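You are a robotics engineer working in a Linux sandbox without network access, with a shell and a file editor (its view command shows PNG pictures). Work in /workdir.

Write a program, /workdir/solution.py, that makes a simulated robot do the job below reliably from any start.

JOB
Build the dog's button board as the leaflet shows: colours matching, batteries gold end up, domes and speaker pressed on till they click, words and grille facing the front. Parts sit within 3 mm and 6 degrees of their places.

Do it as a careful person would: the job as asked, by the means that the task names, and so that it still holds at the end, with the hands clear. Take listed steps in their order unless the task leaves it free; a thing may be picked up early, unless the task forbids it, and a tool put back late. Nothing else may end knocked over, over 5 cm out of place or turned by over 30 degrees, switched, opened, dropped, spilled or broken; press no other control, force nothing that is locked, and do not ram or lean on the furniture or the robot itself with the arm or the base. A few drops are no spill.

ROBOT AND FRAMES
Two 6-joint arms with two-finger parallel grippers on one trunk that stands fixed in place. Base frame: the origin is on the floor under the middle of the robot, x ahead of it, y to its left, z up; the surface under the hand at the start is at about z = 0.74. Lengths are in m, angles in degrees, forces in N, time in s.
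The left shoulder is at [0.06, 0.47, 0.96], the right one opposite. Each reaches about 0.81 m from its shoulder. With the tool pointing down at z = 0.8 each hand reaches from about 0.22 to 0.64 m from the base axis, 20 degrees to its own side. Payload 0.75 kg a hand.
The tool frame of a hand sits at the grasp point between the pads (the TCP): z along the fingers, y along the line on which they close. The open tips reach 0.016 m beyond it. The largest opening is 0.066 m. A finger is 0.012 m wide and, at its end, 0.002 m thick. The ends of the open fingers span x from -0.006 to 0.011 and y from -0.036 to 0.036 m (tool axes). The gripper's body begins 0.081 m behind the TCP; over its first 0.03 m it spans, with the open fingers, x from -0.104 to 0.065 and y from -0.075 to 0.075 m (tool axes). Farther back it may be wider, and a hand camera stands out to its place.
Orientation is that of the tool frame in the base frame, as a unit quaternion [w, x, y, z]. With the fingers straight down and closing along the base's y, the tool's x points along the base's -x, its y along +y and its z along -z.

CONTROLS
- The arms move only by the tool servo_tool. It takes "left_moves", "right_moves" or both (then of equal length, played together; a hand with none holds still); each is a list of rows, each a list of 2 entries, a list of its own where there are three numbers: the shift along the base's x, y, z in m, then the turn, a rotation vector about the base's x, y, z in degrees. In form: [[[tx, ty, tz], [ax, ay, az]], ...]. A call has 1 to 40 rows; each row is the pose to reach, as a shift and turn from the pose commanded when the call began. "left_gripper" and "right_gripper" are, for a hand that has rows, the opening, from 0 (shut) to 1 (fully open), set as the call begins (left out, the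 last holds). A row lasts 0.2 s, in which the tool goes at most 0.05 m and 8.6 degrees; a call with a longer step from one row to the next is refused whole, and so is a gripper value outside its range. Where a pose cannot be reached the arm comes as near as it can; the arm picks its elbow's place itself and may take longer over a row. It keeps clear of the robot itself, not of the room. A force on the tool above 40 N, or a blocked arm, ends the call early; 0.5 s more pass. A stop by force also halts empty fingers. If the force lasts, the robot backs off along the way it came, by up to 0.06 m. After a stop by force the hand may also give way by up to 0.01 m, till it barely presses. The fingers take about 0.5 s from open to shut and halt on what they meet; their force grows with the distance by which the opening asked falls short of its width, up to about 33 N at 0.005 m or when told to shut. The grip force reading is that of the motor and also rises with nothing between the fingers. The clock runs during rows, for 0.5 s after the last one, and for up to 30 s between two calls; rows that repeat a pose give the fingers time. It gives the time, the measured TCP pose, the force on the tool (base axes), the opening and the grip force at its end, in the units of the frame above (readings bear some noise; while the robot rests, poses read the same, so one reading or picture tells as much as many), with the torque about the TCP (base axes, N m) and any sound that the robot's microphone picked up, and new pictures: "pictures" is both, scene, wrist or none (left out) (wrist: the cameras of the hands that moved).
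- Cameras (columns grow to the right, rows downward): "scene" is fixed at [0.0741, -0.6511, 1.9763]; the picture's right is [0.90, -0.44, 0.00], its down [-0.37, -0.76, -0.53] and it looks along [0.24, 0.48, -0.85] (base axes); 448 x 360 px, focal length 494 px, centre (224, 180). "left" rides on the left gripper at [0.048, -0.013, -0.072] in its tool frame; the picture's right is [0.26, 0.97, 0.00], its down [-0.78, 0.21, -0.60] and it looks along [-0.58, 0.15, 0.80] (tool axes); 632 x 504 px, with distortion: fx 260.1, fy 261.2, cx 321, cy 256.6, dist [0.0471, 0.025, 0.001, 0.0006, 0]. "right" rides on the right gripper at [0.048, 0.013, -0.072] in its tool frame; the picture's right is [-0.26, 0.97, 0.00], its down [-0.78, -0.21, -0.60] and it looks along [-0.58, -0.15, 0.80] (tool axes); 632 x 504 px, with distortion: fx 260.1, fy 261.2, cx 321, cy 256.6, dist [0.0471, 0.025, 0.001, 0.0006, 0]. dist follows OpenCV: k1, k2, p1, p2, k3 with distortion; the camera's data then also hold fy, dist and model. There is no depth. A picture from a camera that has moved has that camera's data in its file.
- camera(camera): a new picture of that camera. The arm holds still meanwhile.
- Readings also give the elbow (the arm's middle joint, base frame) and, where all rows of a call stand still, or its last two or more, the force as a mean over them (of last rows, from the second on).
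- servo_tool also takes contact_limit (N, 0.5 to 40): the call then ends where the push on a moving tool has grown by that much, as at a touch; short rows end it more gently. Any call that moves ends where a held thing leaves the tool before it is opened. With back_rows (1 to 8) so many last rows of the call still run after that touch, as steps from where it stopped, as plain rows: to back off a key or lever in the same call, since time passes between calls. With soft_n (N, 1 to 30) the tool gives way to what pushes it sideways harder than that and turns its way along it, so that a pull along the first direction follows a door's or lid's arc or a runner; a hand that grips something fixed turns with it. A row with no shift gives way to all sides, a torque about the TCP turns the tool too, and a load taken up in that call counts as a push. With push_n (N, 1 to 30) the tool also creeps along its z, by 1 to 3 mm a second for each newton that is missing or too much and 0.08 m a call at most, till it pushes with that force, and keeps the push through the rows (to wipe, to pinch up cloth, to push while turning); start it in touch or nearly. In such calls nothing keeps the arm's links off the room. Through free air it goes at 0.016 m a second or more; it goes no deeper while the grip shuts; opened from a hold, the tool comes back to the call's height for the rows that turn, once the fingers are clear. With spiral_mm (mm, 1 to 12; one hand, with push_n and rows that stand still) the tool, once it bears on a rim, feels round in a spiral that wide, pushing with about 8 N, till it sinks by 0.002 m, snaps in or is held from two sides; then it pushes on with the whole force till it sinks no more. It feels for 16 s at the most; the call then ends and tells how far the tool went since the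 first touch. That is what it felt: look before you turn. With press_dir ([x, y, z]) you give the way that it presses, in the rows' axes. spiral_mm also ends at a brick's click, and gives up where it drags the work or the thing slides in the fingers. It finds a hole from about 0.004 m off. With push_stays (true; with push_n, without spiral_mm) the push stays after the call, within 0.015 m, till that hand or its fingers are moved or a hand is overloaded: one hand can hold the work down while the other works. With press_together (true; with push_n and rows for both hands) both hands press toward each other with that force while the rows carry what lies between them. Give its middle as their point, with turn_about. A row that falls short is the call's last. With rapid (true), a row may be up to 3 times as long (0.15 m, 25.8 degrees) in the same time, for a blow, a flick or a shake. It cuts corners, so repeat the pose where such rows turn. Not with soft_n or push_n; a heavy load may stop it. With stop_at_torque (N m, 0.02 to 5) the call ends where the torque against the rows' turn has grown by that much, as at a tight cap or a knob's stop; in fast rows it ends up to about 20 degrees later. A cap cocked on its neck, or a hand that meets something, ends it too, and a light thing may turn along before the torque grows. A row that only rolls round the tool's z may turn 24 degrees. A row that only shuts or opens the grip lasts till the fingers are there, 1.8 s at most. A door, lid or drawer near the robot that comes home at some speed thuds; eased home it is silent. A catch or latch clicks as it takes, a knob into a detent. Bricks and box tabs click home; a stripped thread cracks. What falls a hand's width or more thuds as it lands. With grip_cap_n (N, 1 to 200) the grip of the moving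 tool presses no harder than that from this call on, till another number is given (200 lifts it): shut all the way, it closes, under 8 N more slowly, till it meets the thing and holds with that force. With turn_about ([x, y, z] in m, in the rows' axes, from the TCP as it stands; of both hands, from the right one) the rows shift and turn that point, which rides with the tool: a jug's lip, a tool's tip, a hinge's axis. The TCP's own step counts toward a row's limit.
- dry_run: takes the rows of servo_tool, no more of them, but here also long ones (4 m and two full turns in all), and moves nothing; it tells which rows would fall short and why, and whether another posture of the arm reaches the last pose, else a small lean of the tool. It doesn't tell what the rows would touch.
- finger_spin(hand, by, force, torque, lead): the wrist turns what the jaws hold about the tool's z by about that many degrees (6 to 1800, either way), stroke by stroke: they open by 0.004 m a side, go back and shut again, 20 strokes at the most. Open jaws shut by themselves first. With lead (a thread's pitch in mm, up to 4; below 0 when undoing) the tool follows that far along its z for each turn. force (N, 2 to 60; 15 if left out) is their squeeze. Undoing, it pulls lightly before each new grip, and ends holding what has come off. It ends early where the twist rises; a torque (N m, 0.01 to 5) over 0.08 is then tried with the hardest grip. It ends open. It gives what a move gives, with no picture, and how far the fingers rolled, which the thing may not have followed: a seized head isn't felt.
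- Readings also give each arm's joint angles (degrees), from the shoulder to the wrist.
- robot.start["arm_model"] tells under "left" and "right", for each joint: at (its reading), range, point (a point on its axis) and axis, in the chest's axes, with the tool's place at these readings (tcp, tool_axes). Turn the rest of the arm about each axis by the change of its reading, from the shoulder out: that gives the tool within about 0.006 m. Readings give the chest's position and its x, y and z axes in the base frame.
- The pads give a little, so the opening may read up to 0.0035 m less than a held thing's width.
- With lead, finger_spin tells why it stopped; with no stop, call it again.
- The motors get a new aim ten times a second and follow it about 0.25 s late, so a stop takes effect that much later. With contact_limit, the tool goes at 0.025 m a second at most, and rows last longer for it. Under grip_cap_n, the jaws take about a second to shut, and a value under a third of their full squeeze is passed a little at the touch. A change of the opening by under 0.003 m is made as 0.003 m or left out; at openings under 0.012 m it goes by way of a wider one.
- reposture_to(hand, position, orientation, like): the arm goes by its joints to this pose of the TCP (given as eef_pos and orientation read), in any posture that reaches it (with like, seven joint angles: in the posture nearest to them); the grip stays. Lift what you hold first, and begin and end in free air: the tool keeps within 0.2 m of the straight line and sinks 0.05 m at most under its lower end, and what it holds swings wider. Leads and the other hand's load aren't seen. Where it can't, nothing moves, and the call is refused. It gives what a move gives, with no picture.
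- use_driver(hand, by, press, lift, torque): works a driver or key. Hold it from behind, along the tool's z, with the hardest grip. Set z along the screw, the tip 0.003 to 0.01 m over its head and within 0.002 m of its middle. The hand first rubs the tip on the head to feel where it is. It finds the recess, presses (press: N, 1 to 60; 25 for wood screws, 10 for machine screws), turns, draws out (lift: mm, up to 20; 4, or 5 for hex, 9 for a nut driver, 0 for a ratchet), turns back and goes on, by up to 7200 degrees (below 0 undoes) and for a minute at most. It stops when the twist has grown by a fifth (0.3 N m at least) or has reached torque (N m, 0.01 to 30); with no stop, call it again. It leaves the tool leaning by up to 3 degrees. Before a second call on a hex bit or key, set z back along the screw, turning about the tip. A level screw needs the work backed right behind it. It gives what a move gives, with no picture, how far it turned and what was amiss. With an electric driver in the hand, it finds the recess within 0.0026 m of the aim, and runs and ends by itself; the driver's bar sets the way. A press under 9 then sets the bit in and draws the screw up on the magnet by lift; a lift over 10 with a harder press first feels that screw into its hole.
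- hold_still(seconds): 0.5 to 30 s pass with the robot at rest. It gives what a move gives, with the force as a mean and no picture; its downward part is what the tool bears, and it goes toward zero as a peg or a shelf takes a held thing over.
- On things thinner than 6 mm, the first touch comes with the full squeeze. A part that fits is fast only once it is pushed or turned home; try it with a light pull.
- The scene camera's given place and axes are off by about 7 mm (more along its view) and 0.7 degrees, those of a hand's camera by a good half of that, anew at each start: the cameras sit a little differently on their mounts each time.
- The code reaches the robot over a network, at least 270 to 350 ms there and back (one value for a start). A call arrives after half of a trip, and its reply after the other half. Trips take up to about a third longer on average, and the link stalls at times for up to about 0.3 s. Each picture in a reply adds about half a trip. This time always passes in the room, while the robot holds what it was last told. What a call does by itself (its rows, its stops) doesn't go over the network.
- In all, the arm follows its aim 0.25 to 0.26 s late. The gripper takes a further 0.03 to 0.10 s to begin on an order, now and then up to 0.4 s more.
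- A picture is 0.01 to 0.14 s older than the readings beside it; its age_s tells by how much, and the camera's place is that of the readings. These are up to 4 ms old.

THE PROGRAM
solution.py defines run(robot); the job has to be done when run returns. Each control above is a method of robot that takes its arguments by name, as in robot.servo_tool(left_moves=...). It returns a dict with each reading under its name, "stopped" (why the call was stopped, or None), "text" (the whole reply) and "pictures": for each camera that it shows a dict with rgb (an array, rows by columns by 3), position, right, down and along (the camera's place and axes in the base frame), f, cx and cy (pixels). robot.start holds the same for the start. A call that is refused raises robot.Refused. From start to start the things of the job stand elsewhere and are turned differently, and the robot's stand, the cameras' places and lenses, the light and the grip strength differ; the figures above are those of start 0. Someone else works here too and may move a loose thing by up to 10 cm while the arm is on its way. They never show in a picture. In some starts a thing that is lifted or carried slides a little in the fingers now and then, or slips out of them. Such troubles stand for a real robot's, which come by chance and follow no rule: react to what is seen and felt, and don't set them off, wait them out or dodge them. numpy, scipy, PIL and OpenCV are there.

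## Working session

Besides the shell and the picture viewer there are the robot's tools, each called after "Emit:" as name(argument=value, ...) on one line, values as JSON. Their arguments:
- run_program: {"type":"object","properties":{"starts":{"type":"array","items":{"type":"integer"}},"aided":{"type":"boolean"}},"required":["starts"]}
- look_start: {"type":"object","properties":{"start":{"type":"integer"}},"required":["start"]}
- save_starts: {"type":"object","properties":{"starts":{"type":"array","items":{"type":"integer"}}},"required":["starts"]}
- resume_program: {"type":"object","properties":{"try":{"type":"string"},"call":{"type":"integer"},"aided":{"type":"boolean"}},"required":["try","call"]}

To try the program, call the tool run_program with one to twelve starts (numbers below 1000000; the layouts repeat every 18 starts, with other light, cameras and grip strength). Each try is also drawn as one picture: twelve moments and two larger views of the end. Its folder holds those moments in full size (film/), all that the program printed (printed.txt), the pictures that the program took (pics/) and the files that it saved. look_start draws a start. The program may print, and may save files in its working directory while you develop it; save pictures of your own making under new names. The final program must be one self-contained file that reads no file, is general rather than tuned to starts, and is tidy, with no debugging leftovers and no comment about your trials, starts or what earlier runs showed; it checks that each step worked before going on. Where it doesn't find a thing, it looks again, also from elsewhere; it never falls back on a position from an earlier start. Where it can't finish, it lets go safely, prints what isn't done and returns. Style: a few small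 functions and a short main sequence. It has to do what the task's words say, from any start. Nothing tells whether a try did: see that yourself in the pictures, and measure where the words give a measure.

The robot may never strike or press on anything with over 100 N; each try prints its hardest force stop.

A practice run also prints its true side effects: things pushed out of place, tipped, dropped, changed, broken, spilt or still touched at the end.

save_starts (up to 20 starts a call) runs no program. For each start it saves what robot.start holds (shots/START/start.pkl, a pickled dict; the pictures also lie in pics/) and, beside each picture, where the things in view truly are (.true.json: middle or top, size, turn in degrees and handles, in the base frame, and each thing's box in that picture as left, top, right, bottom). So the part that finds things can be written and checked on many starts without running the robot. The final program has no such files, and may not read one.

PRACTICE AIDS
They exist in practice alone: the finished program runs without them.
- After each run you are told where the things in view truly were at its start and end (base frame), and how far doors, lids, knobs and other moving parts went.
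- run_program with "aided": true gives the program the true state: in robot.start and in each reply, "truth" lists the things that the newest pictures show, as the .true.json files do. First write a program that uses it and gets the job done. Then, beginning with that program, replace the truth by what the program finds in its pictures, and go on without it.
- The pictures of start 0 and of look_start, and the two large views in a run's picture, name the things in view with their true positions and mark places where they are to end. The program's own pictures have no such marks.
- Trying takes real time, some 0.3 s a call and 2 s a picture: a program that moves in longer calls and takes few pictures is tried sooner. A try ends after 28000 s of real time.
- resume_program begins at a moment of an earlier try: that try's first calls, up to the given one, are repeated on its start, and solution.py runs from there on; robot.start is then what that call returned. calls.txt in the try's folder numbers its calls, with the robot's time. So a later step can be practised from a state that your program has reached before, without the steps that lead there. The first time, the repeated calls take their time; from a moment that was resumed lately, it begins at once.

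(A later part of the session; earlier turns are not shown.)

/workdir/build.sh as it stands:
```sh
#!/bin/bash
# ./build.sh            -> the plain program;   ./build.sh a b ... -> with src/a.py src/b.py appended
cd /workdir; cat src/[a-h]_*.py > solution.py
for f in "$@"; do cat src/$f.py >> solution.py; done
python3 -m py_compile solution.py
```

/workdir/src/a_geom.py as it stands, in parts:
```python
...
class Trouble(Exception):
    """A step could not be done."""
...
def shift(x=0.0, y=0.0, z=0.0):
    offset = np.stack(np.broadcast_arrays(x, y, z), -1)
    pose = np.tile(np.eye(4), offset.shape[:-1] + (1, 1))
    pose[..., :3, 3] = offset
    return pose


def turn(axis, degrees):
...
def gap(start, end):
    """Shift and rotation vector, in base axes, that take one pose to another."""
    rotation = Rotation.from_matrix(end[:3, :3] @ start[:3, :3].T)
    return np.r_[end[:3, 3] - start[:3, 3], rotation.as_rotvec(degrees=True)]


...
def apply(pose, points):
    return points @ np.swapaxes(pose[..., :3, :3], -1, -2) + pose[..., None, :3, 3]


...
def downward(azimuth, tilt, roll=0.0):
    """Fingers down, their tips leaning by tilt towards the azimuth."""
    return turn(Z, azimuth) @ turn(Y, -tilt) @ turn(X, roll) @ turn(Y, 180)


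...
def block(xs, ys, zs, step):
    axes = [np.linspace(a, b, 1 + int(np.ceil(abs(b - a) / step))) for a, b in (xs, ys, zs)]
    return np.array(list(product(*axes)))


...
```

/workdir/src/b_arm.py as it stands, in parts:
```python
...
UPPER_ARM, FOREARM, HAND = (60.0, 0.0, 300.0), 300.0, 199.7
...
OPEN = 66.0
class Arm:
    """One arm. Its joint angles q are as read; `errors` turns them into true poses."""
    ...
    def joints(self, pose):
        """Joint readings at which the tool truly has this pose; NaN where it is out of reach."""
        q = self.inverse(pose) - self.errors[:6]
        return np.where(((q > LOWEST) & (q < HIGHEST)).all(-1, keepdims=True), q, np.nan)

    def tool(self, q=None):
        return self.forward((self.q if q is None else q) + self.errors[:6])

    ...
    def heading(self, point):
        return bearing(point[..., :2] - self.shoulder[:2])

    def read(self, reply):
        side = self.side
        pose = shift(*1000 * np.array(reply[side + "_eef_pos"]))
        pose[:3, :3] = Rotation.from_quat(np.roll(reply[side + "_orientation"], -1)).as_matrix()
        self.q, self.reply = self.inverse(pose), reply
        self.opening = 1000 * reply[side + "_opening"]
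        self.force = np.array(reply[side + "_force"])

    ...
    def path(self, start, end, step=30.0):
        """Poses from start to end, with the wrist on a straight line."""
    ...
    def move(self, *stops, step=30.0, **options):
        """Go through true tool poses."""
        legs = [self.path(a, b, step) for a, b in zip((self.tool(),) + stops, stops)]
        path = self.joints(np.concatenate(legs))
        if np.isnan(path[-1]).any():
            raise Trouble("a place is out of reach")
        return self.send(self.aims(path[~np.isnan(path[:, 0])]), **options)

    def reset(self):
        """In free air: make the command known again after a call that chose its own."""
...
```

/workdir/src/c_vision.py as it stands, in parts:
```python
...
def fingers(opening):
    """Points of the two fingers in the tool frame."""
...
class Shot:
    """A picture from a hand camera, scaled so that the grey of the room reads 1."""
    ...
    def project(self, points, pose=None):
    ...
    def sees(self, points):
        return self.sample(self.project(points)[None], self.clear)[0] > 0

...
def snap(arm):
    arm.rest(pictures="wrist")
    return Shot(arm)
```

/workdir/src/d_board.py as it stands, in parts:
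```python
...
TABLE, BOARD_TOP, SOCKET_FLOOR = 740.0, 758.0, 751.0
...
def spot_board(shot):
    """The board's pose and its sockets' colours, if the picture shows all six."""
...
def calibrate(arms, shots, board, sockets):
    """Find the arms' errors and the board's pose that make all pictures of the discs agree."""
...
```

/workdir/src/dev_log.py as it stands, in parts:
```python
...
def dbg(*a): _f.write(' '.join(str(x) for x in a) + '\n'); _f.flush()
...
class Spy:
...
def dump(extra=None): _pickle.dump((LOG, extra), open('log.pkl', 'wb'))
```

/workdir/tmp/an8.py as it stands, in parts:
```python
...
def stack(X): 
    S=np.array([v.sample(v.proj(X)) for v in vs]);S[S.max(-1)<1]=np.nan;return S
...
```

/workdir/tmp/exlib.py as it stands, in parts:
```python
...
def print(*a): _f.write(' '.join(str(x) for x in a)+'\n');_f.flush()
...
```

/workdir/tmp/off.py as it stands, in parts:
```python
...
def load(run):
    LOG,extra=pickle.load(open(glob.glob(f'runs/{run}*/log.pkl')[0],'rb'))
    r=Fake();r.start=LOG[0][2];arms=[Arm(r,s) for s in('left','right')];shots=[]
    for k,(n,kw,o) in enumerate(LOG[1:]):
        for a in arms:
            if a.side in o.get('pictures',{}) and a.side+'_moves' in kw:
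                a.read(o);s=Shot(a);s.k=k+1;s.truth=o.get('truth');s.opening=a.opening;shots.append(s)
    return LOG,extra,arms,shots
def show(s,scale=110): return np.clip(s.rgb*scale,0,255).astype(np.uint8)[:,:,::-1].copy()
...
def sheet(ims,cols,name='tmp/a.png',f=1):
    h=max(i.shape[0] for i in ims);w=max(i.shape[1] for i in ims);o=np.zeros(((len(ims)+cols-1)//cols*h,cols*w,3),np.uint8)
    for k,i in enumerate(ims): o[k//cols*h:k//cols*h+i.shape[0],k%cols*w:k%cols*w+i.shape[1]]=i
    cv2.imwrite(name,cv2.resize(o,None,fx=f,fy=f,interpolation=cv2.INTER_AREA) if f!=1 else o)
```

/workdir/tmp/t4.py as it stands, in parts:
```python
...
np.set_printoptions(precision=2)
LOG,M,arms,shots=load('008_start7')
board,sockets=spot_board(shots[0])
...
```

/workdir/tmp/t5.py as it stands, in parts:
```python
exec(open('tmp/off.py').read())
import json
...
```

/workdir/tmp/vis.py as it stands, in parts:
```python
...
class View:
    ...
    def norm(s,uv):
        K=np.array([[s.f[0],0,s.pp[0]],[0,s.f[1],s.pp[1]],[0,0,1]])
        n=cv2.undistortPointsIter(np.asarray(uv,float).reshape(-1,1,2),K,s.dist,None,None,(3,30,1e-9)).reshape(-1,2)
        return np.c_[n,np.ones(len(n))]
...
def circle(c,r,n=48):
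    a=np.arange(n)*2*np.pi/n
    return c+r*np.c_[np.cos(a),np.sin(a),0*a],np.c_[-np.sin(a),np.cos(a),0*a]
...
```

View /workdir/tmp/a.png

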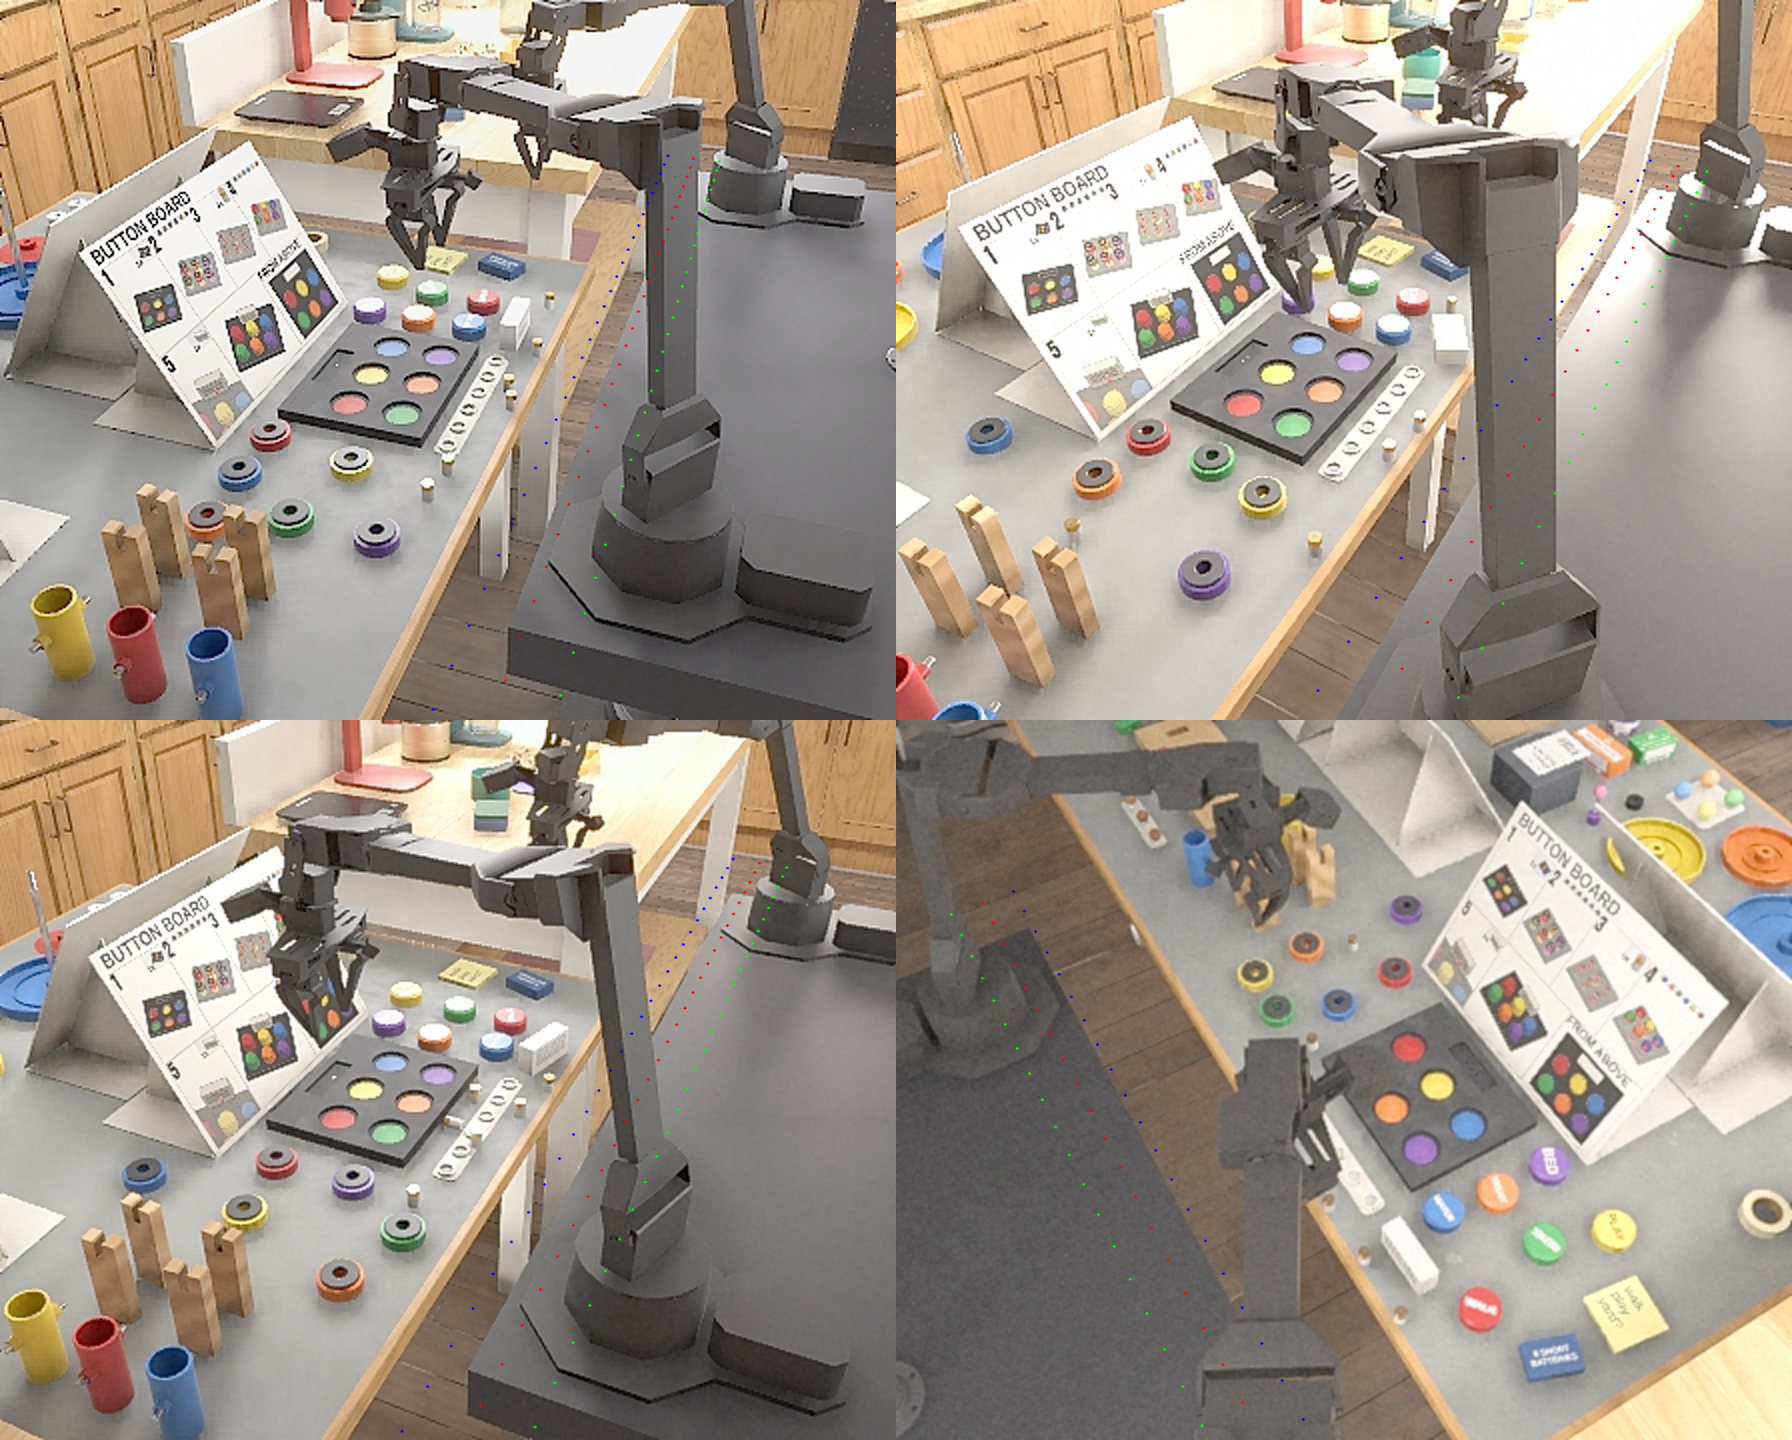

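```bash
cd /workdir && cat > src/f_plan.py <<'E'
# ---------------------------------------------------------------- room to move

CELL = 2.0
GRID = np.stack(np.meshgrid(np.arange(100, 940, CELL), np.arange(-660, 760, CELL), indexing="ij"), -1)
MARGINS = (0, 2, 5, 9, 14)
PALM = np.vstack([block((-35, 20), (-75, 75), (-73, -97), 15), block((38, 65), (-26, 26), (-70, -95), 14),
                  block((-104, -60), (-22, 22), (-88, -135), 15), block((-38, 38), (-38, 38), (-100, -230), 26)])


def hand(opening):
    return np.vstack([*fingers(opening), PALM])


def raise_to(heights, points):
    """Enter a convex body into a height map."""
    hull = cv2.convexHull(np.round((points[:, 1::-1] - GRID[0, 0, ::-1]) / CELL).astype(np.int32))
    inside = cv2.fillConvexPoly(np.zeros(heights.shape, np.uint8), hull, 1) > 0
    heights[inside] = np.maximum(heights[inside], points[:, 2].max())


def fixtures(board):
    """Heights of the table, of the robot's stand and of the leaflet that leans behind the board."""
    local = (GRID - board[:2, 3]) @ board[:2, :2]
    heights = TABLE + np.clip(1.6 * (local[..., 0] - 116), 0, 330) * (abs(local[..., 1]) < 216)
    heights[GRID[..., 0] < 178] = 836
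    heights[np.hypot(GRID[..., 0] - 60, abs(GRID[..., 1]) - 470) < 110] = 1000
    return heights.astype(np.float32)


class Terrain:
    """A height map that tells how much room the hand has."""

    def __init__(self, heights):
        sizes = [1 + 2 * round(margin / CELL) for margin in MARGINS]
        self.levels = [cv2.dilate(heights, cv2.getStructuringElement(cv2.MORPH_ELLIPSE, (s, s))).ravel()
                       for s in sizes]

    def room(self, poses, points, headroom=np.inf):
        """The widest margin that points of the tool keep at each pose; -1 where they touch."""
        world = apply(poses.astype(np.float32), points.astype(np.float32))
        i, j = (np.clip(((world[..., k] - GRID[0, 0, k]) / CELL + 0.5).astype(int), 0, GRID.shape[k] - 1)
                for k in (X, Y))
        cells, room = i * GRID.shape[1] + j, np.full(poses.shape[:-2], -1.0)
        for margin, level in zip(MARGINS, self.levels):
            room[(world[..., 2] > level[cells] + np.minimum(margin, headroom)).all(-1)] = margin
        return room


def raised(arm, pose, height, back=0.0):
    """The pose higher up, drawn towards the shoulder by back and as far as the reach demands."""
    wrist = pose[:3, 3] - HAND * pose[:3, 2] + [0, 0, height] - arm.shoulder
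    out = norm(wrist[:2])
    limit = np.sqrt(max(596 ** 2 - wrist[2] ** 2, 0))
    return shift(*wrist[:2] * (min(out - back, limit) / out - 1), height) @ pose


def route(arm, terrain, end, points):
    """The lowest clear way to a pose: up, across and down."""
    start = arm.tool()
    halfway = arm.path(start, end, 10)
    halfway = halfway[len(halfway) // 2]
    for margin in (14, 5):
        for height, back in sorted(product((0, 15, 30, 50, 75, 105, 140, 190), (0, 70, 150)), key=sum):
            level = min(start[2, 3], end[2, 3]) + height
            stops = [raised(arm, pose, max(level - pose[2, 3], 0), b)
                     for pose, b in ((start, 0), (halfway, back), (end, 0))]
            way = np.concatenate([arm.path(*stops[:2], 12), arm.path(*stops[1:], 12)])
            q = arm.joints(way)
            if abs(np.diff(q, axis=0)).max() < 30 and terrain.room(way, points).min() >= margin:
                return stops + [end]
    raise Trouble("there is no clear way to a place")


def lookout(arm, terrain, target, distance, swing=0.0, tilt=0.0, ray=8.0):
    """A clear pose, near the one asked for, whose camera has the target at `ray` degrees from the fingers."""
    options = np.array(list(product((1, 1.2, 1.45), range(-60, 61, 15), range(-10, 41, 5), (0, 15, 28))))
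    scale, more_swing, more_tilt, more_ray = options.T
    sight = turn(Y, -np.minimum(ray + more_ray, 40))[:, :3, 2] * (distance * scale)[:, None]
    poses = (shift(*target) @ downward(arm.heading(target) + swing + more_swing, tilt + more_tilt)
             @ shift(*(np.array([-48, 0, 72]) - sight).T))
    cost = 60 * (scale - 1) + abs(more_swing) / 2 + abs(more_tilt) + more_ray / 2
    reachable = ~np.isnan(arm.joints(poses)[:, 0])
    poses, cost = poses[reachable], cost[reachable]
    clear = terrain.room(poses, hand(OPEN)) >= 14
    if not clear.any():
        raise Trouble("there is no place to look from")
    return poses[clear][cost[clear].argmin()]


E
cat > src/x1.py <<'E'
def park(arm, terrain): arm.move(*route(arm, terrain, shift(330, arm.shoulder[1], 1030) @ downward(0, 0), hand(OPEN)), step=40)
def look(arm, terrain, *a):
    arm.move(*route(arm, terrain, lookout(arm, terrain, *a), hand(OPEN)), step=40, opening=OPEN)
    return snap(arm)
def run(robot):
    robot = Spy(robot)
    try: main(robot)
    finally: dump()
def main(robot):
    arms = [Arm(robot, s) for s in ('left', 'right')]
    for a in arms: a.reset()
    terrain = Terrain(np.full(GRID.shape[:2], 950, np.float32))
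    park(arms[1], terrain); L = arms[0]
    shots = []
    for x, y in ((490, 70), (420, 70), (560, 70), (490, -40), (490, 180)):
        shots.append(look(L, terrain, np.array([x, y, TABLE]), 380, -L.heading(np.array([x, y])) - 15, 15)); got = spot_board(shots[-1]); dbg('board', x, y, got is not None, L.tool()[:3,3])
        if got: break
    board, sockets = got
    H = np.maximum(fixtures(board), 860); local = (GRID - board[:2, 3]) @ board[:2, :2]
    near = (abs(local[..., 1]) < 250); H[near] = np.maximum(fixtures(board), 810)[near]
    terrain = Terrain(H)
    c = apply(board, np.array([-21., 0, 11]))[0]
    for a in arms:
        sg = 1 if a.side == 'left' else -1
        V = [(c, 300, 85, 0, 30), (c, 260, 50, -5, 38), (c, 220, 30, 15, 8), (c, 240, 0, 28, 8), (c, 280, 0, -20, 40), (c, 250, -35, 20, 8), (c, 250, -50, 0, 36), (c, 260, -100, -15, 8)]
        for dx, dy, az in ((-170, 40, 0), (-170, 170, 60), (-120, 330, 0), (0, 230, 0), (-20, 320, -60), (120, 380, 0), (100, 380, 60)):
            V.append((apply(board, np.array([dx, sg * dy, 0.]))[0], 280, az, -5, 8))
        for t, dist, az, tilt, ray in V:
            try: shots.append(look(a, terrain, t, dist, sg * az, tilt, ray))
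            except Trouble as e: dbg(e, a.side, dist, az, tilt); continue
            dbg(a.side, a.tool()[:3, 3], a.q, a.reply['stopped'])
        park(a, terrain)
    t0 = _time.time(); board = calibrate(arms, shots, board, sockets)
    dbg(_time.time() - t0, gap(np.eye(4), board), arms[0].errors, arms[1].errors)
E
./build.sh dev_log x1
```

```text
(no output)
```

Emit:
run_program(starts=[0,9,10,17,1], aided=true)

```text
start 0: the program ran to its end; ended at 131 s after 67 calls; force stops 0; side effects: none; picture: runs/009_start0/film.png
truly, at the start (base frame, m): button board middle [0.52, -0.01, 0.749], turned -90.0 degrees; red button base middle [0.528, 0.161, 0.75], turned -83.0 degrees; short battery middle [0.423, 0.262, 0.753], turned 5.0 degrees; yellow button base middle [0.413, 0.175, 0.75], turned -7.0 degrees; short battery middle [0.322, 0.044, 0.753], turned -102.0 degrees; blue button base middle [0.66, 0.317, 0.75], turned -119.0 degrees; short battery middle [0.464, 0.242, 0.753], turned -163.0 degrees; green button base middle [0.536, 0.253, 0.75], turned -150.0 degrees; short battery middle [0.342, 0.262, 0.753], turned -103.0 degrees; orange button base middle [0.384, 0.379, 0.75], turned 113.0 degrees; short battery middle [0.47, 0.168, 0.753], turned -21.0 degrees; purple button base middle [0.561, 0.341, 0.75], turned -2.0 degrees; short battery middle [0.365, -0.192, 0.753], turned 132.0 degrees; red dome middle [0.428, -0.309, 0.751], turned -78.0 degrees; yellow dome middle [0.632, -0.312, 0.751], turned -115.0 degrees; blue dome middle [0.428, -0.189, 0.751], turned -79.0 degrees
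truly, at the end (base frame, m): button board middle [0.52, -0.01, 0.749], turned -90.0 degrees; red button base middle [0.528, 0.161, 0.75], turned -83.0 degrees; short battery middle [0.423, 0.262, 0.753], turned 5.0 degrees; yellow button base middle [0.413, 0.175, 0.75], turned -7.0 degrees; short battery middle [0.322, 0.044, 0.753], turned -102.0 degrees; blue button base middle [0.66, 0.317, 0.75], turned -119.0 degrees; short battery middle [0.464, 0.242, 0.753], turned -163.0 degrees; green button base middle [0.536, 0.253, 0.75], turned -150.0 degrees; short battery middle [0.342, 0.262, 0.753], turned -103.0 degrees; orange button base middle [0.384, 0.379, 0.75], turned 113.0 degrees; short battery middle [0.47, 0.168, 0.753], turned -21.0 degrees; purple button base middle [0.561, 0.341, 0.75], turned -2.0 degrees; short battery middle [0.365, -0.192, 0.753], turned 132.0 degrees; red dome middle [0.428, -0.309, 0.751], turned -78.0 degrees; yellow dome middle [0.632, -0.312, 0.751], turned -115.0 degrees; blue dome middle [0.428, -0.189, 0.751], turned -79.0 degrees

start 9: the program ran to its end; ended at 133 s after 67 calls; force stops 0; side effects: none; picture: runs/009_start9/film.png
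truly, at the start (base frame, m): button board middle [0.57, 0.09, 0.749], turned -90.0 degrees; red button base middle [0.577, 0.274, 0.75], turned -86.0 degrees; short battery middle [0.38, 0.253, 0.753], turned -163.0 degrees; yellow button base middle [0.485, 0.336, 0.75], turned -148.0 degrees; short battery middle [0.371, 0.076, 0.753], turned 18.0 degrees; blue button base middle [0.773, 0.381, 0.75], turned -81.0 degrees; short battery middle [0.352, 0.167, 0.753], turned 76.0 degrees; green button base middle [0.456, 0.447, 0.75], turned 162.0 degrees; short battery middle [0.385, 0.292, 0.753], turned -123.0 degrees; orange button base middle [0.615, 0.356, 0.75], turned -66.0 degrees; short battery middle [0.423, -0.27, 0.753], turned 122.0 degrees; purple button base middle [0.383, 0.357, 0.75], turned 50.0 degrees; short battery middle [0.508, 0.264, 0.753], turned -52.0 degrees; red dome middle [0.486, -0.183, 0.751], turned -70.0 degrees; yellow dome middle [0.693, -0.195, 0.751], turned -146.0 degrees; blue dome middle [0.479, -0.102, 0.751], turned -80.0 degrees
truly, at the end (base frame, m): button board middle [0.57, 0.09, 0.749], turned -90.0 degrees; red button base middle [0.577, 0.274, 0.75], turned -86.0 degrees; short battery middle [0.38, 0.253, 0.753], turned -163.0 degrees; yellow button base middle [0.485, 0.336, 0.75], turned -148.0 degrees; short battery middle [0.371, 0.076, 0.753], turned 18.0 degrees; blue button base middle [0.773, 0.381, 0.75], turned -81.0 degrees; short battery middle [0.352, 0.167, 0.753], turned 76.0 degrees; green button base middle [0.456, 0.447, 0.75], turned 162.0 degrees; short battery middle [0.385, 0.292, 0.753], turned -123.0 degrees; orange button base middle [0.615, 0.356, 0.75], turned -66.0 degrees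; short battery middle [0.423, -0.27, 0.753], turned 122.0 degrees; purple button base middle [0.383, 0.357, 0.75], turned 50.0 degrees; short battery middle [0.508, 0.264, 0.753], turned -52.0 degrees; red dome middle [0.486, -0.183, 0.751], turned -70.0 degrees; yellow dome middle [0.693, -0.195, 0.751], turned -146.0 degrees; blue dome middle [0.479, -0.102, 0.751], turned -80.0 degrees

start 10: the program ran to its end; ended at 138 s after 67 calls; force stops 0; side effects: none; picture: runs/009_start10/film.png
truly, at the start (base frame, m): button board middle [0.521, 0.031, 0.749], turned -91.0 degrees; red button base middle [0.592, 0.211, 0.75], turned -81.0 degrees; short battery middle [0.479, 0.272, 0.753], turned 4.0 degrees; yellow button base middle [0.407, 0.253, 0.75], turned -19.0 degrees; short battery middle [0.324, 0.293, 0.753], turned 8.0 degrees; blue button base middle [0.642, 0.306, 0.75], turned -80.0 degrees; short battery middle [0.529, 0.291, 0.753], turned -11.0 degrees; green button base middle [0.624, 0.391, 0.75], turned 41.0 degrees; short battery middle [0.401, 0.192, 0.753], turned -152.0 degrees; orange button base middle [0.504, 0.384, 0.75], turned -60.0 degrees; short battery middle [0.394, -0.015, 0.748], turned -90.0 degrees; purple button base middle [0.364, 0.357, 0.75], turned -155.0 degrees; short battery middle [0.323, 0.134, 0.753], turned 136.0 degrees; red dome middle [0.439, -0.266, 0.751], turned -92.0 degrees; yellow dome middle [0.673, -0.259, 0.751], turned -121.0 degrees; blue dome middle [0.421, -0.16, 0.751], turned -90.0 degrees
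truly, at the end (base frame, m): button board middle [0.521, 0.031, 0.749], turned -91.0 degrees; red button base middle [0.592, 0.211, 0.75], turned -81.0 degrees; yellow button base middle [0.407, 0.253, 0.75], turned -19.0 degrees; blue button base middle [0.642, 0.306, 0.75], turned -80.0 degrees; short battery middle [0.529, 0.291, 0.753], turned -11.0 degrees; green button base middle [0.624, 0.391, 0.75], turned 41.0 degrees; short battery middle [0.401, 0.192, 0.753], turned -152.0 degrees; orange button base middle [0.504, 0.384, 0.75], turned -60.0 degrees; short battery middle [0.394, -0.015, 0.748], turned -90.0 degrees; purple button base middle [0.364, 0.357, 0.75], turned -155.0 degrees; short battery middle [0.323, 0.134, 0.753], turned 136.0 degrees; red dome middle [0.439, -0.266, 0.751], turned -92.0 degrees; yellow dome middle [0.673, -0.259, 0.751], turned -121.0 degrees; blue dome middle [0.421, -0.16, 0.751], turned -90.0 degrees; green dome middle [0.571, -0.262, 0.751], turned -56.0 degrees; orange dome middle [0.505, -0.173, 0.751], turned -115.0 degrees

start 17: the program ran to its end; ended at 138 s after 69 calls; force stops 0; side effects: none; picture: runs/009_start17/film.png
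truly, at the start (base frame, m): button board middle [0.42, 0.04, 0.749], turned -90.0 degrees; red button base middle [0.491, 0.216, 0.75], turned 8.0 degrees; short battery middle [0.291, 0.212, 0.753], turned 129.0 degrees; yellow button base middle [0.337, 0.314, 0.75], turned 150.0 degrees; blue button base middle [0.355, 0.399, 0.75], turned 89.0 degrees; short battery middle [0.331, 0.208, 0.753], turned -160.0 degrees; green button base middle [0.456, 0.357, 0.75], turned 134.0 degrees; short battery middle [0.234, 0.208, 0.753], turned 153.0 degrees; orange button base middle [0.413, 0.222, 0.75], turned -76.0 degrees; short battery middle [0.318, -0.124, 0.753], turned 115.0 degrees; purple button base middle [0.542, 0.364, 0.75], turned -87.0 degrees; short battery middle [0.278, -0.294, 0.753], turned 159.0 degrees; red dome middle [0.341, -0.261, 0.751], turned -92.0 degrees; yellow dome middle [0.556, -0.251, 0.751], turned -120.0 degrees; blue dome middle [0.317, -0.185, 0.751], turned -94.0 degrees; green dome middle [0.422, -0.252, 0.751], turned -57.0 degrees
truly, at the end (base frame, m): button board middle [0.42, 0.04, 0.749], turned -90.0 degrees; red button base middle [0.491, 0.216, 0.75], turned 8.0 degrees; short battery middle [0.291, 0.212, 0.753], turned 129.0 degrees; yellow button base middle [0.337, 0.314, 0.75], turned 150.0 degrees; blue button base middle [0.355, 0.399, 0.75], turned 89.0 degrees; short battery middle [0.331, 0.208, 0.753], turned -160.0 degrees; green button base middle [0.456, 0.357, 0.75], turned 134.0 degrees; short battery middle [0.234, 0.208, 0.753], turned 153.0 degrees; orange button base middle [0.413, 0.222, 0.75], turned -76.0 degrees; purple button base middle [0.542, 0.364, 0.75], turned -87.0 degrees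; short battery middle [0.278, -0.294, 0.753], turned 159.0 degrees; red dome middle [0.341, -0.261, 0.751], turned -92.0 degrees; blue dome middle [0.317, -0.185, 0.751], turned -94.0 degrees; green dome middle [0.422, -0.252, 0.751], turned -57.0 degrees; orange dome middle [0.403, -0.135, 0.751], turned -100.0 degrees; purple dome middle [0.491, -0.147, 0.751], turned -111.0 degrees

start 1: the program ran to its end; ended at 139 s after 67 calls; force stops 0; side effects: none; picture: runs/009_start1/film.png
truly, at the start (base frame, m): button board middle [0.499, 0.133, 0.749], turned -90.0 degrees; red button base middle [0.59, 0.305, 0.75], turned -83.0 degrees; short battery middle [0.343, 0.296, 0.753], turned 146.0 degrees; yellow button base middle [0.462, 0.328, 0.75], turned 111.0 degrees; short battery middle [0.308, 0.132, 0.753], turned 49.0 degrees; blue button base middle [0.588, 0.39, 0.75], turned 15.0 degrees; short battery middle [0.35, 0.351, 0.753], turned 110.0 degrees; green button base middle [0.489, 0.445, 0.75], turned 135.0 degrees; short battery middle [0.31, -0.016, 0.753], turned 26.0 degrees; orange button base middle [0.579, 0.48, 0.75], turned -161.0 degrees; short battery middle [0.329, -0.166, 0.753], turned 156.0 degrees; purple button base middle [0.379, 0.443, 0.75], turned -1.0 degrees; short battery middle [0.323, 0.093, 0.753], turned 145.0 degrees; red dome middle [0.431, -0.131, 0.751], turned -79.0 degrees; yellow dome middle [0.605, -0.167, 0.751], turned -88.0 degrees; blue dome middle [0.428, -0.047, 0.751], turned -88.0 degrees
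truly, at the end (base frame, m): button board middle [0.499, 0.133, 0.749], turned -90.0 degrees; red button base middle [0.59, 0.305, 0.75], turned -83.0 degrees; short battery middle [0.343, 0.296, 0.753], turned 146.0 degrees; yellow button base middle [0.462, 0.328, 0.75], turned 111.0 degrees; short battery middle [0.308, 0.132, 0.753], turned 49.0 degrees; blue button base middle [0.588, 0.39, 0.75], turned 15.0 degrees; short battery middle [0.35, 0.351, 0.753], turned 110.0 degrees; green button base middle [0.489, 0.445, 0.75], turned 135.0 degrees; short battery middle [0.31, -0.016, 0.753], turned 26.0 degrees; orange button base middle [0.579, 0.48, 0.75], turned -161.0 degrees; short battery middle [0.329, -0.166, 0.753], turned 156.0 degrees; purple button base middle [0.379, 0.443, 0.75], turned -1.0 degrees; short battery middle [0.323, 0.093, 0.753], turned 145.0 degrees; red dome middle [0.431, -0.131, 0.751], turned -79.0 degrees; blue dome middle [0.428, -0.047, 0.751], turned -88.0 degrees; green dome middle [0.521, -0.133, 0.751], turned -55.0 degrees
```

```bash
cd /workdir && cat runs/009_start9/dbg.txt | cut -c1-200; for s in 0 10 17 1; do grep -v '^left\|^right' runs/009_start$s/dbg.txt; done
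```

```text
board 490 70 True [ 410.1   92.7 1027.1]
left [437.5  52.6 928.1] [-49.5  45.9  43.8   4.6  88.8 -66.7] None
left [452.2  68.2 894.8] [-44.3  51.5  39.6  -4.   92.  -56.6] None
left [531.2  90.4 887.3] [-41.6  49.4  46.1   8.6  73.3 -35.4] None
left [500.8 128.3 900.4] [-37.8  27.3  86.6   0.   38.5   0. ] None
left [469.8 152.4 912.2] [-37.8  45.1  48.8  -0.   96.4   0.1] None
left [537.6 133.6 914.1] [-30.7  39.8  59.7 -14.4  66.7  46.2] None
left [546.6 187.7 878.4] [-30.1  49.2  47.    0.   84.4  57.4] None
left [486.3  53.9 921.2] [-50.7  55.   29.9  19.2  91.  103.3] None
left [420.5 101.3 937. ] [-45.6  39.1  54.7  -0.1  91.8  -0. ] None
left [418.5 263.7 941.3] [-28.   15.7  92.3  -4.1  75.2 -53.7] None
left [461.5 408.9 939.4] [-8.7 16.1 92.   0.1 77.6 -0. ] None
left [568.1 315.4 942.8] [-16.9  38.3  54.7  -0.1  87.5   0. ] None
left [546.6 383.8 941.2] [-11.6  31.7  66.6   4.   85.   55.1] None
left [613.8 473.7 923.8] [ 0.4 45.  46.1  0.  89.1 -0.1] None
left [624.1 420.9 928. ] [ -5.   49.9  36.3   0.1  94.2 -65.2] None
right [373.7  59.7 865.1] [ 63.3  57.9  34.  -12.2  80.   56.1] None
right [436.   21.7 862.5] [53.9 59.5 30.7 -4.2 81.2 25.9] None
right [458.4  55.1 843.3] [ 58.4  57.7  42.4 -22.   58.5  48. ] None
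right [500.2  28.7 890.8] [48.6 48.1 52.8 -0.2 46.6  0.5] None
right [455.9 -22.1 877.9] [48.5 56.  34.2  0.1 85.4 -0.1] None
right [524.9  16.6 909.3] [ 42.6  56.1  32.8  14.   64.5 -29. ] None
right [505.8 -33.  849. ] [ 42.3  55.6  41.7   7.1  69.8 -27.9] None
right [548.5 -71.5 912.7] [ 32.9  55.4  32.   20.6  79.1 -57.1] None
right [372.5 -13.6 923.2] [55.6 45.3 45.7 -0.  89.6 -0.3] None
right [438.7 -96.  939.9] [43.2 41.4 49.9  3.9 91.9 55.8] None
right [ 495.1 -234.2  937.9] [28.5 33.7 64.  -0.2 87.8  0.1] None
right [ 530.2 -176.5  922.6] [32.  45.6 45.3  0.  89.7 -0.2] None
right [ 568.8 -223.4  947.8] [ 25.9  50.6  31.1   0.   98.7 -59. ] None
right [ 597.7 -316.2  887.7] [16.  48.  47.5 -0.  85.2  0.1] None
right [ 588.8 -229.6  890.1] [24.5 55.7 32.4 -0.  92.1 53.2] None
15.155293703079224 [569.7  92.9 740.    0.    0.    0.3] [ 0.1  0.   0.   0.5  0.3  1.7  3.3 -1.2  3.9 -0.1  0.1  0. ] [-1.4 -0.3  0.1  4.7  0.1 -1.5  4.9 -3.4 -1.1 -0.1 -0.1  0. ]
board 490 70 True [ 409.4   92.2 1030. ]
16.31129765510559 [516.1  -9.8 740.    0.    0.   -0.1] [-0.5  0.3 -0.2  1.3  1.2  0.5  0.2  3.   0.9 -0.2  0.3 -0. ] [-0.2 -0.2  0.2  0.5  1.3 -1.2  1.1  1.9 -3.8 -0.  -0.1 -0. ]
board 490 70 True [ 407.8   93.3 1030.9]
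12.963867664337158 [518.6  26.3 740.    0.    0.   -1.1] [ 0.3  0.1 -0.2 -2.1 -0.2 -1.4  2.5 -2.  -2.3 -0.   0.3 -0. ] [-0.5  0.1  0.1 -0.3  1.8 -1.1 -5.1 -3.7  2.7 -0.1 -0.1 -0. ]
board 490 70 False [ 408.9   90.4 1026.9]
board 420 70 True [ 340.    93.6 1030.1]
19.53150224685669 [421.2  40.1 740.1   0.    0.   -0. ] [ 0.1  0.3 -0.6 -0.3  0.4 -3.7 -1.5 -2.9 -1.  -0.1 -0.2 -0. ] [ 0.1 -0.1 -0.4 -0.2  0.3  0.5  1.6 -0.6  6.   0.   0.   0. ]
board 490 70 True [ 406.4   93.4 1032.3]
19.79298186302185 [500.3 135.3 740.1   0.    0.    0.1] [ 0.1  0.4 -0.4  0.1  0.4  0.3 -2.5  1.3  0.2 -0.2  0.2 -0. ] [ 0.6 -0.1  0.3 -1.2 -2.  -2.2 -1.6  0.2  0.7  0.1  0.1 -0. ]
```

```bash
cd /workdir && cat > tmp/t6.py <<'E'
exec(open('tmp/off.py').read())
ims=[]
for run in ('009_start0','009_start9','009_start10','009_start17','009_start1/'[:-1]+'/..//009_start1','008_start7'):
    run=run.split('/')[0]
    LOG,M,arms,shots=load(run+'/../'+run)
    for s in shots:
        got=spot_board(s)
        if got:break
    board,sockets=got;board=calibrate(arms,shots,board,sockets)
    T={}
    for s in shots:
        for t in s.truth or []: T[(t['name'],tuple(t['centre']))]=t
    print(run,[(t['name'],t['centre'],t['size'],t['yaw'],t['tilt'],t.get('handles')) for t in T.values() if not any(w in t['name'] for w in('dome','base','short battery','button board'))])
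    for s in shots: s.rgb=s.rgb.astype(np.float16)
    for a in arms: a.robot=None;a.reply=None
    pickle.dump(([a.__dict__ for a in arms],[{**s.__dict__,'arm':arms.index(s.arm)} for s in shots],board,sockets,list(T.values())),open(f'tmp/S{run[9:]}.pkl','wb'))
E
python3 tmp/t6.py; cat >> tmp/off.py <<'E'
def cached(n):
    A,S,board,sockets,T=pickle.load(open(f'tmp/S{n}.pkl','rb'))
    arms=[Arm.__new__(Arm) for a in A];shots=[Shot.__new__(Shot) for s in S]
    for a,d in zip(arms,A): a.__dict__=d
    for s,d in zip(shots,S): s.__dict__=d;s.arm=arms[s.arm];s.rgb=s.rgb.astype(np.float32)
    return arms,shots,board,sockets,T
def crop(s,P,r,f=3,scale=110):
    u=s.project(np.array(P,float));M=np.array([[f,0,f*(r-u[0])],[0,f,f*(r-u[1])]],float)
    return cv2.warpAffine(show(s,scale),M,(int(2*r*f),int(2*r*f)),flags=cv2.INTER_CUBIC),(lambda px:(px-u+r)*f)
def dot(im,px,col):
    for u in np.reshape(px,(-1,2)): cv2.circle(im,tuple((u*16).astype(int)),14,col,-1,cv2.LINE_AA,4)
E
```

```text
009_start0 []
009_start9 []
009_start10 []
009_start17 [('little speaker', [0.256, -0.169, 0.763], [0.09, 0.028, 0.046], -91.0, 0, None)]
009_start1 []
008_start7 []
```

```bash
cd /workdir && cat > tmp/t7.py <<'E'
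exec(open('tmp/off.py').read())
ims=[]
for n,P in ((17,[256,-169,763]),(7,[335,-60,763])):
    arms,shots,board,sockets,T=cached(n)
    k=0
    for s in shots:
        if s.sees(np.array([P],float)+[[0,40,0],[0,-40,0]]).all() and k<12:
            ims.append(crop(s,P,75,2,80)[0]);k+=1
    while len(ims)%6: ims.append(ims[0]*0)
sheet(ims,6)
E
python3 tmp/t7.py
```

```text
(no output)
```

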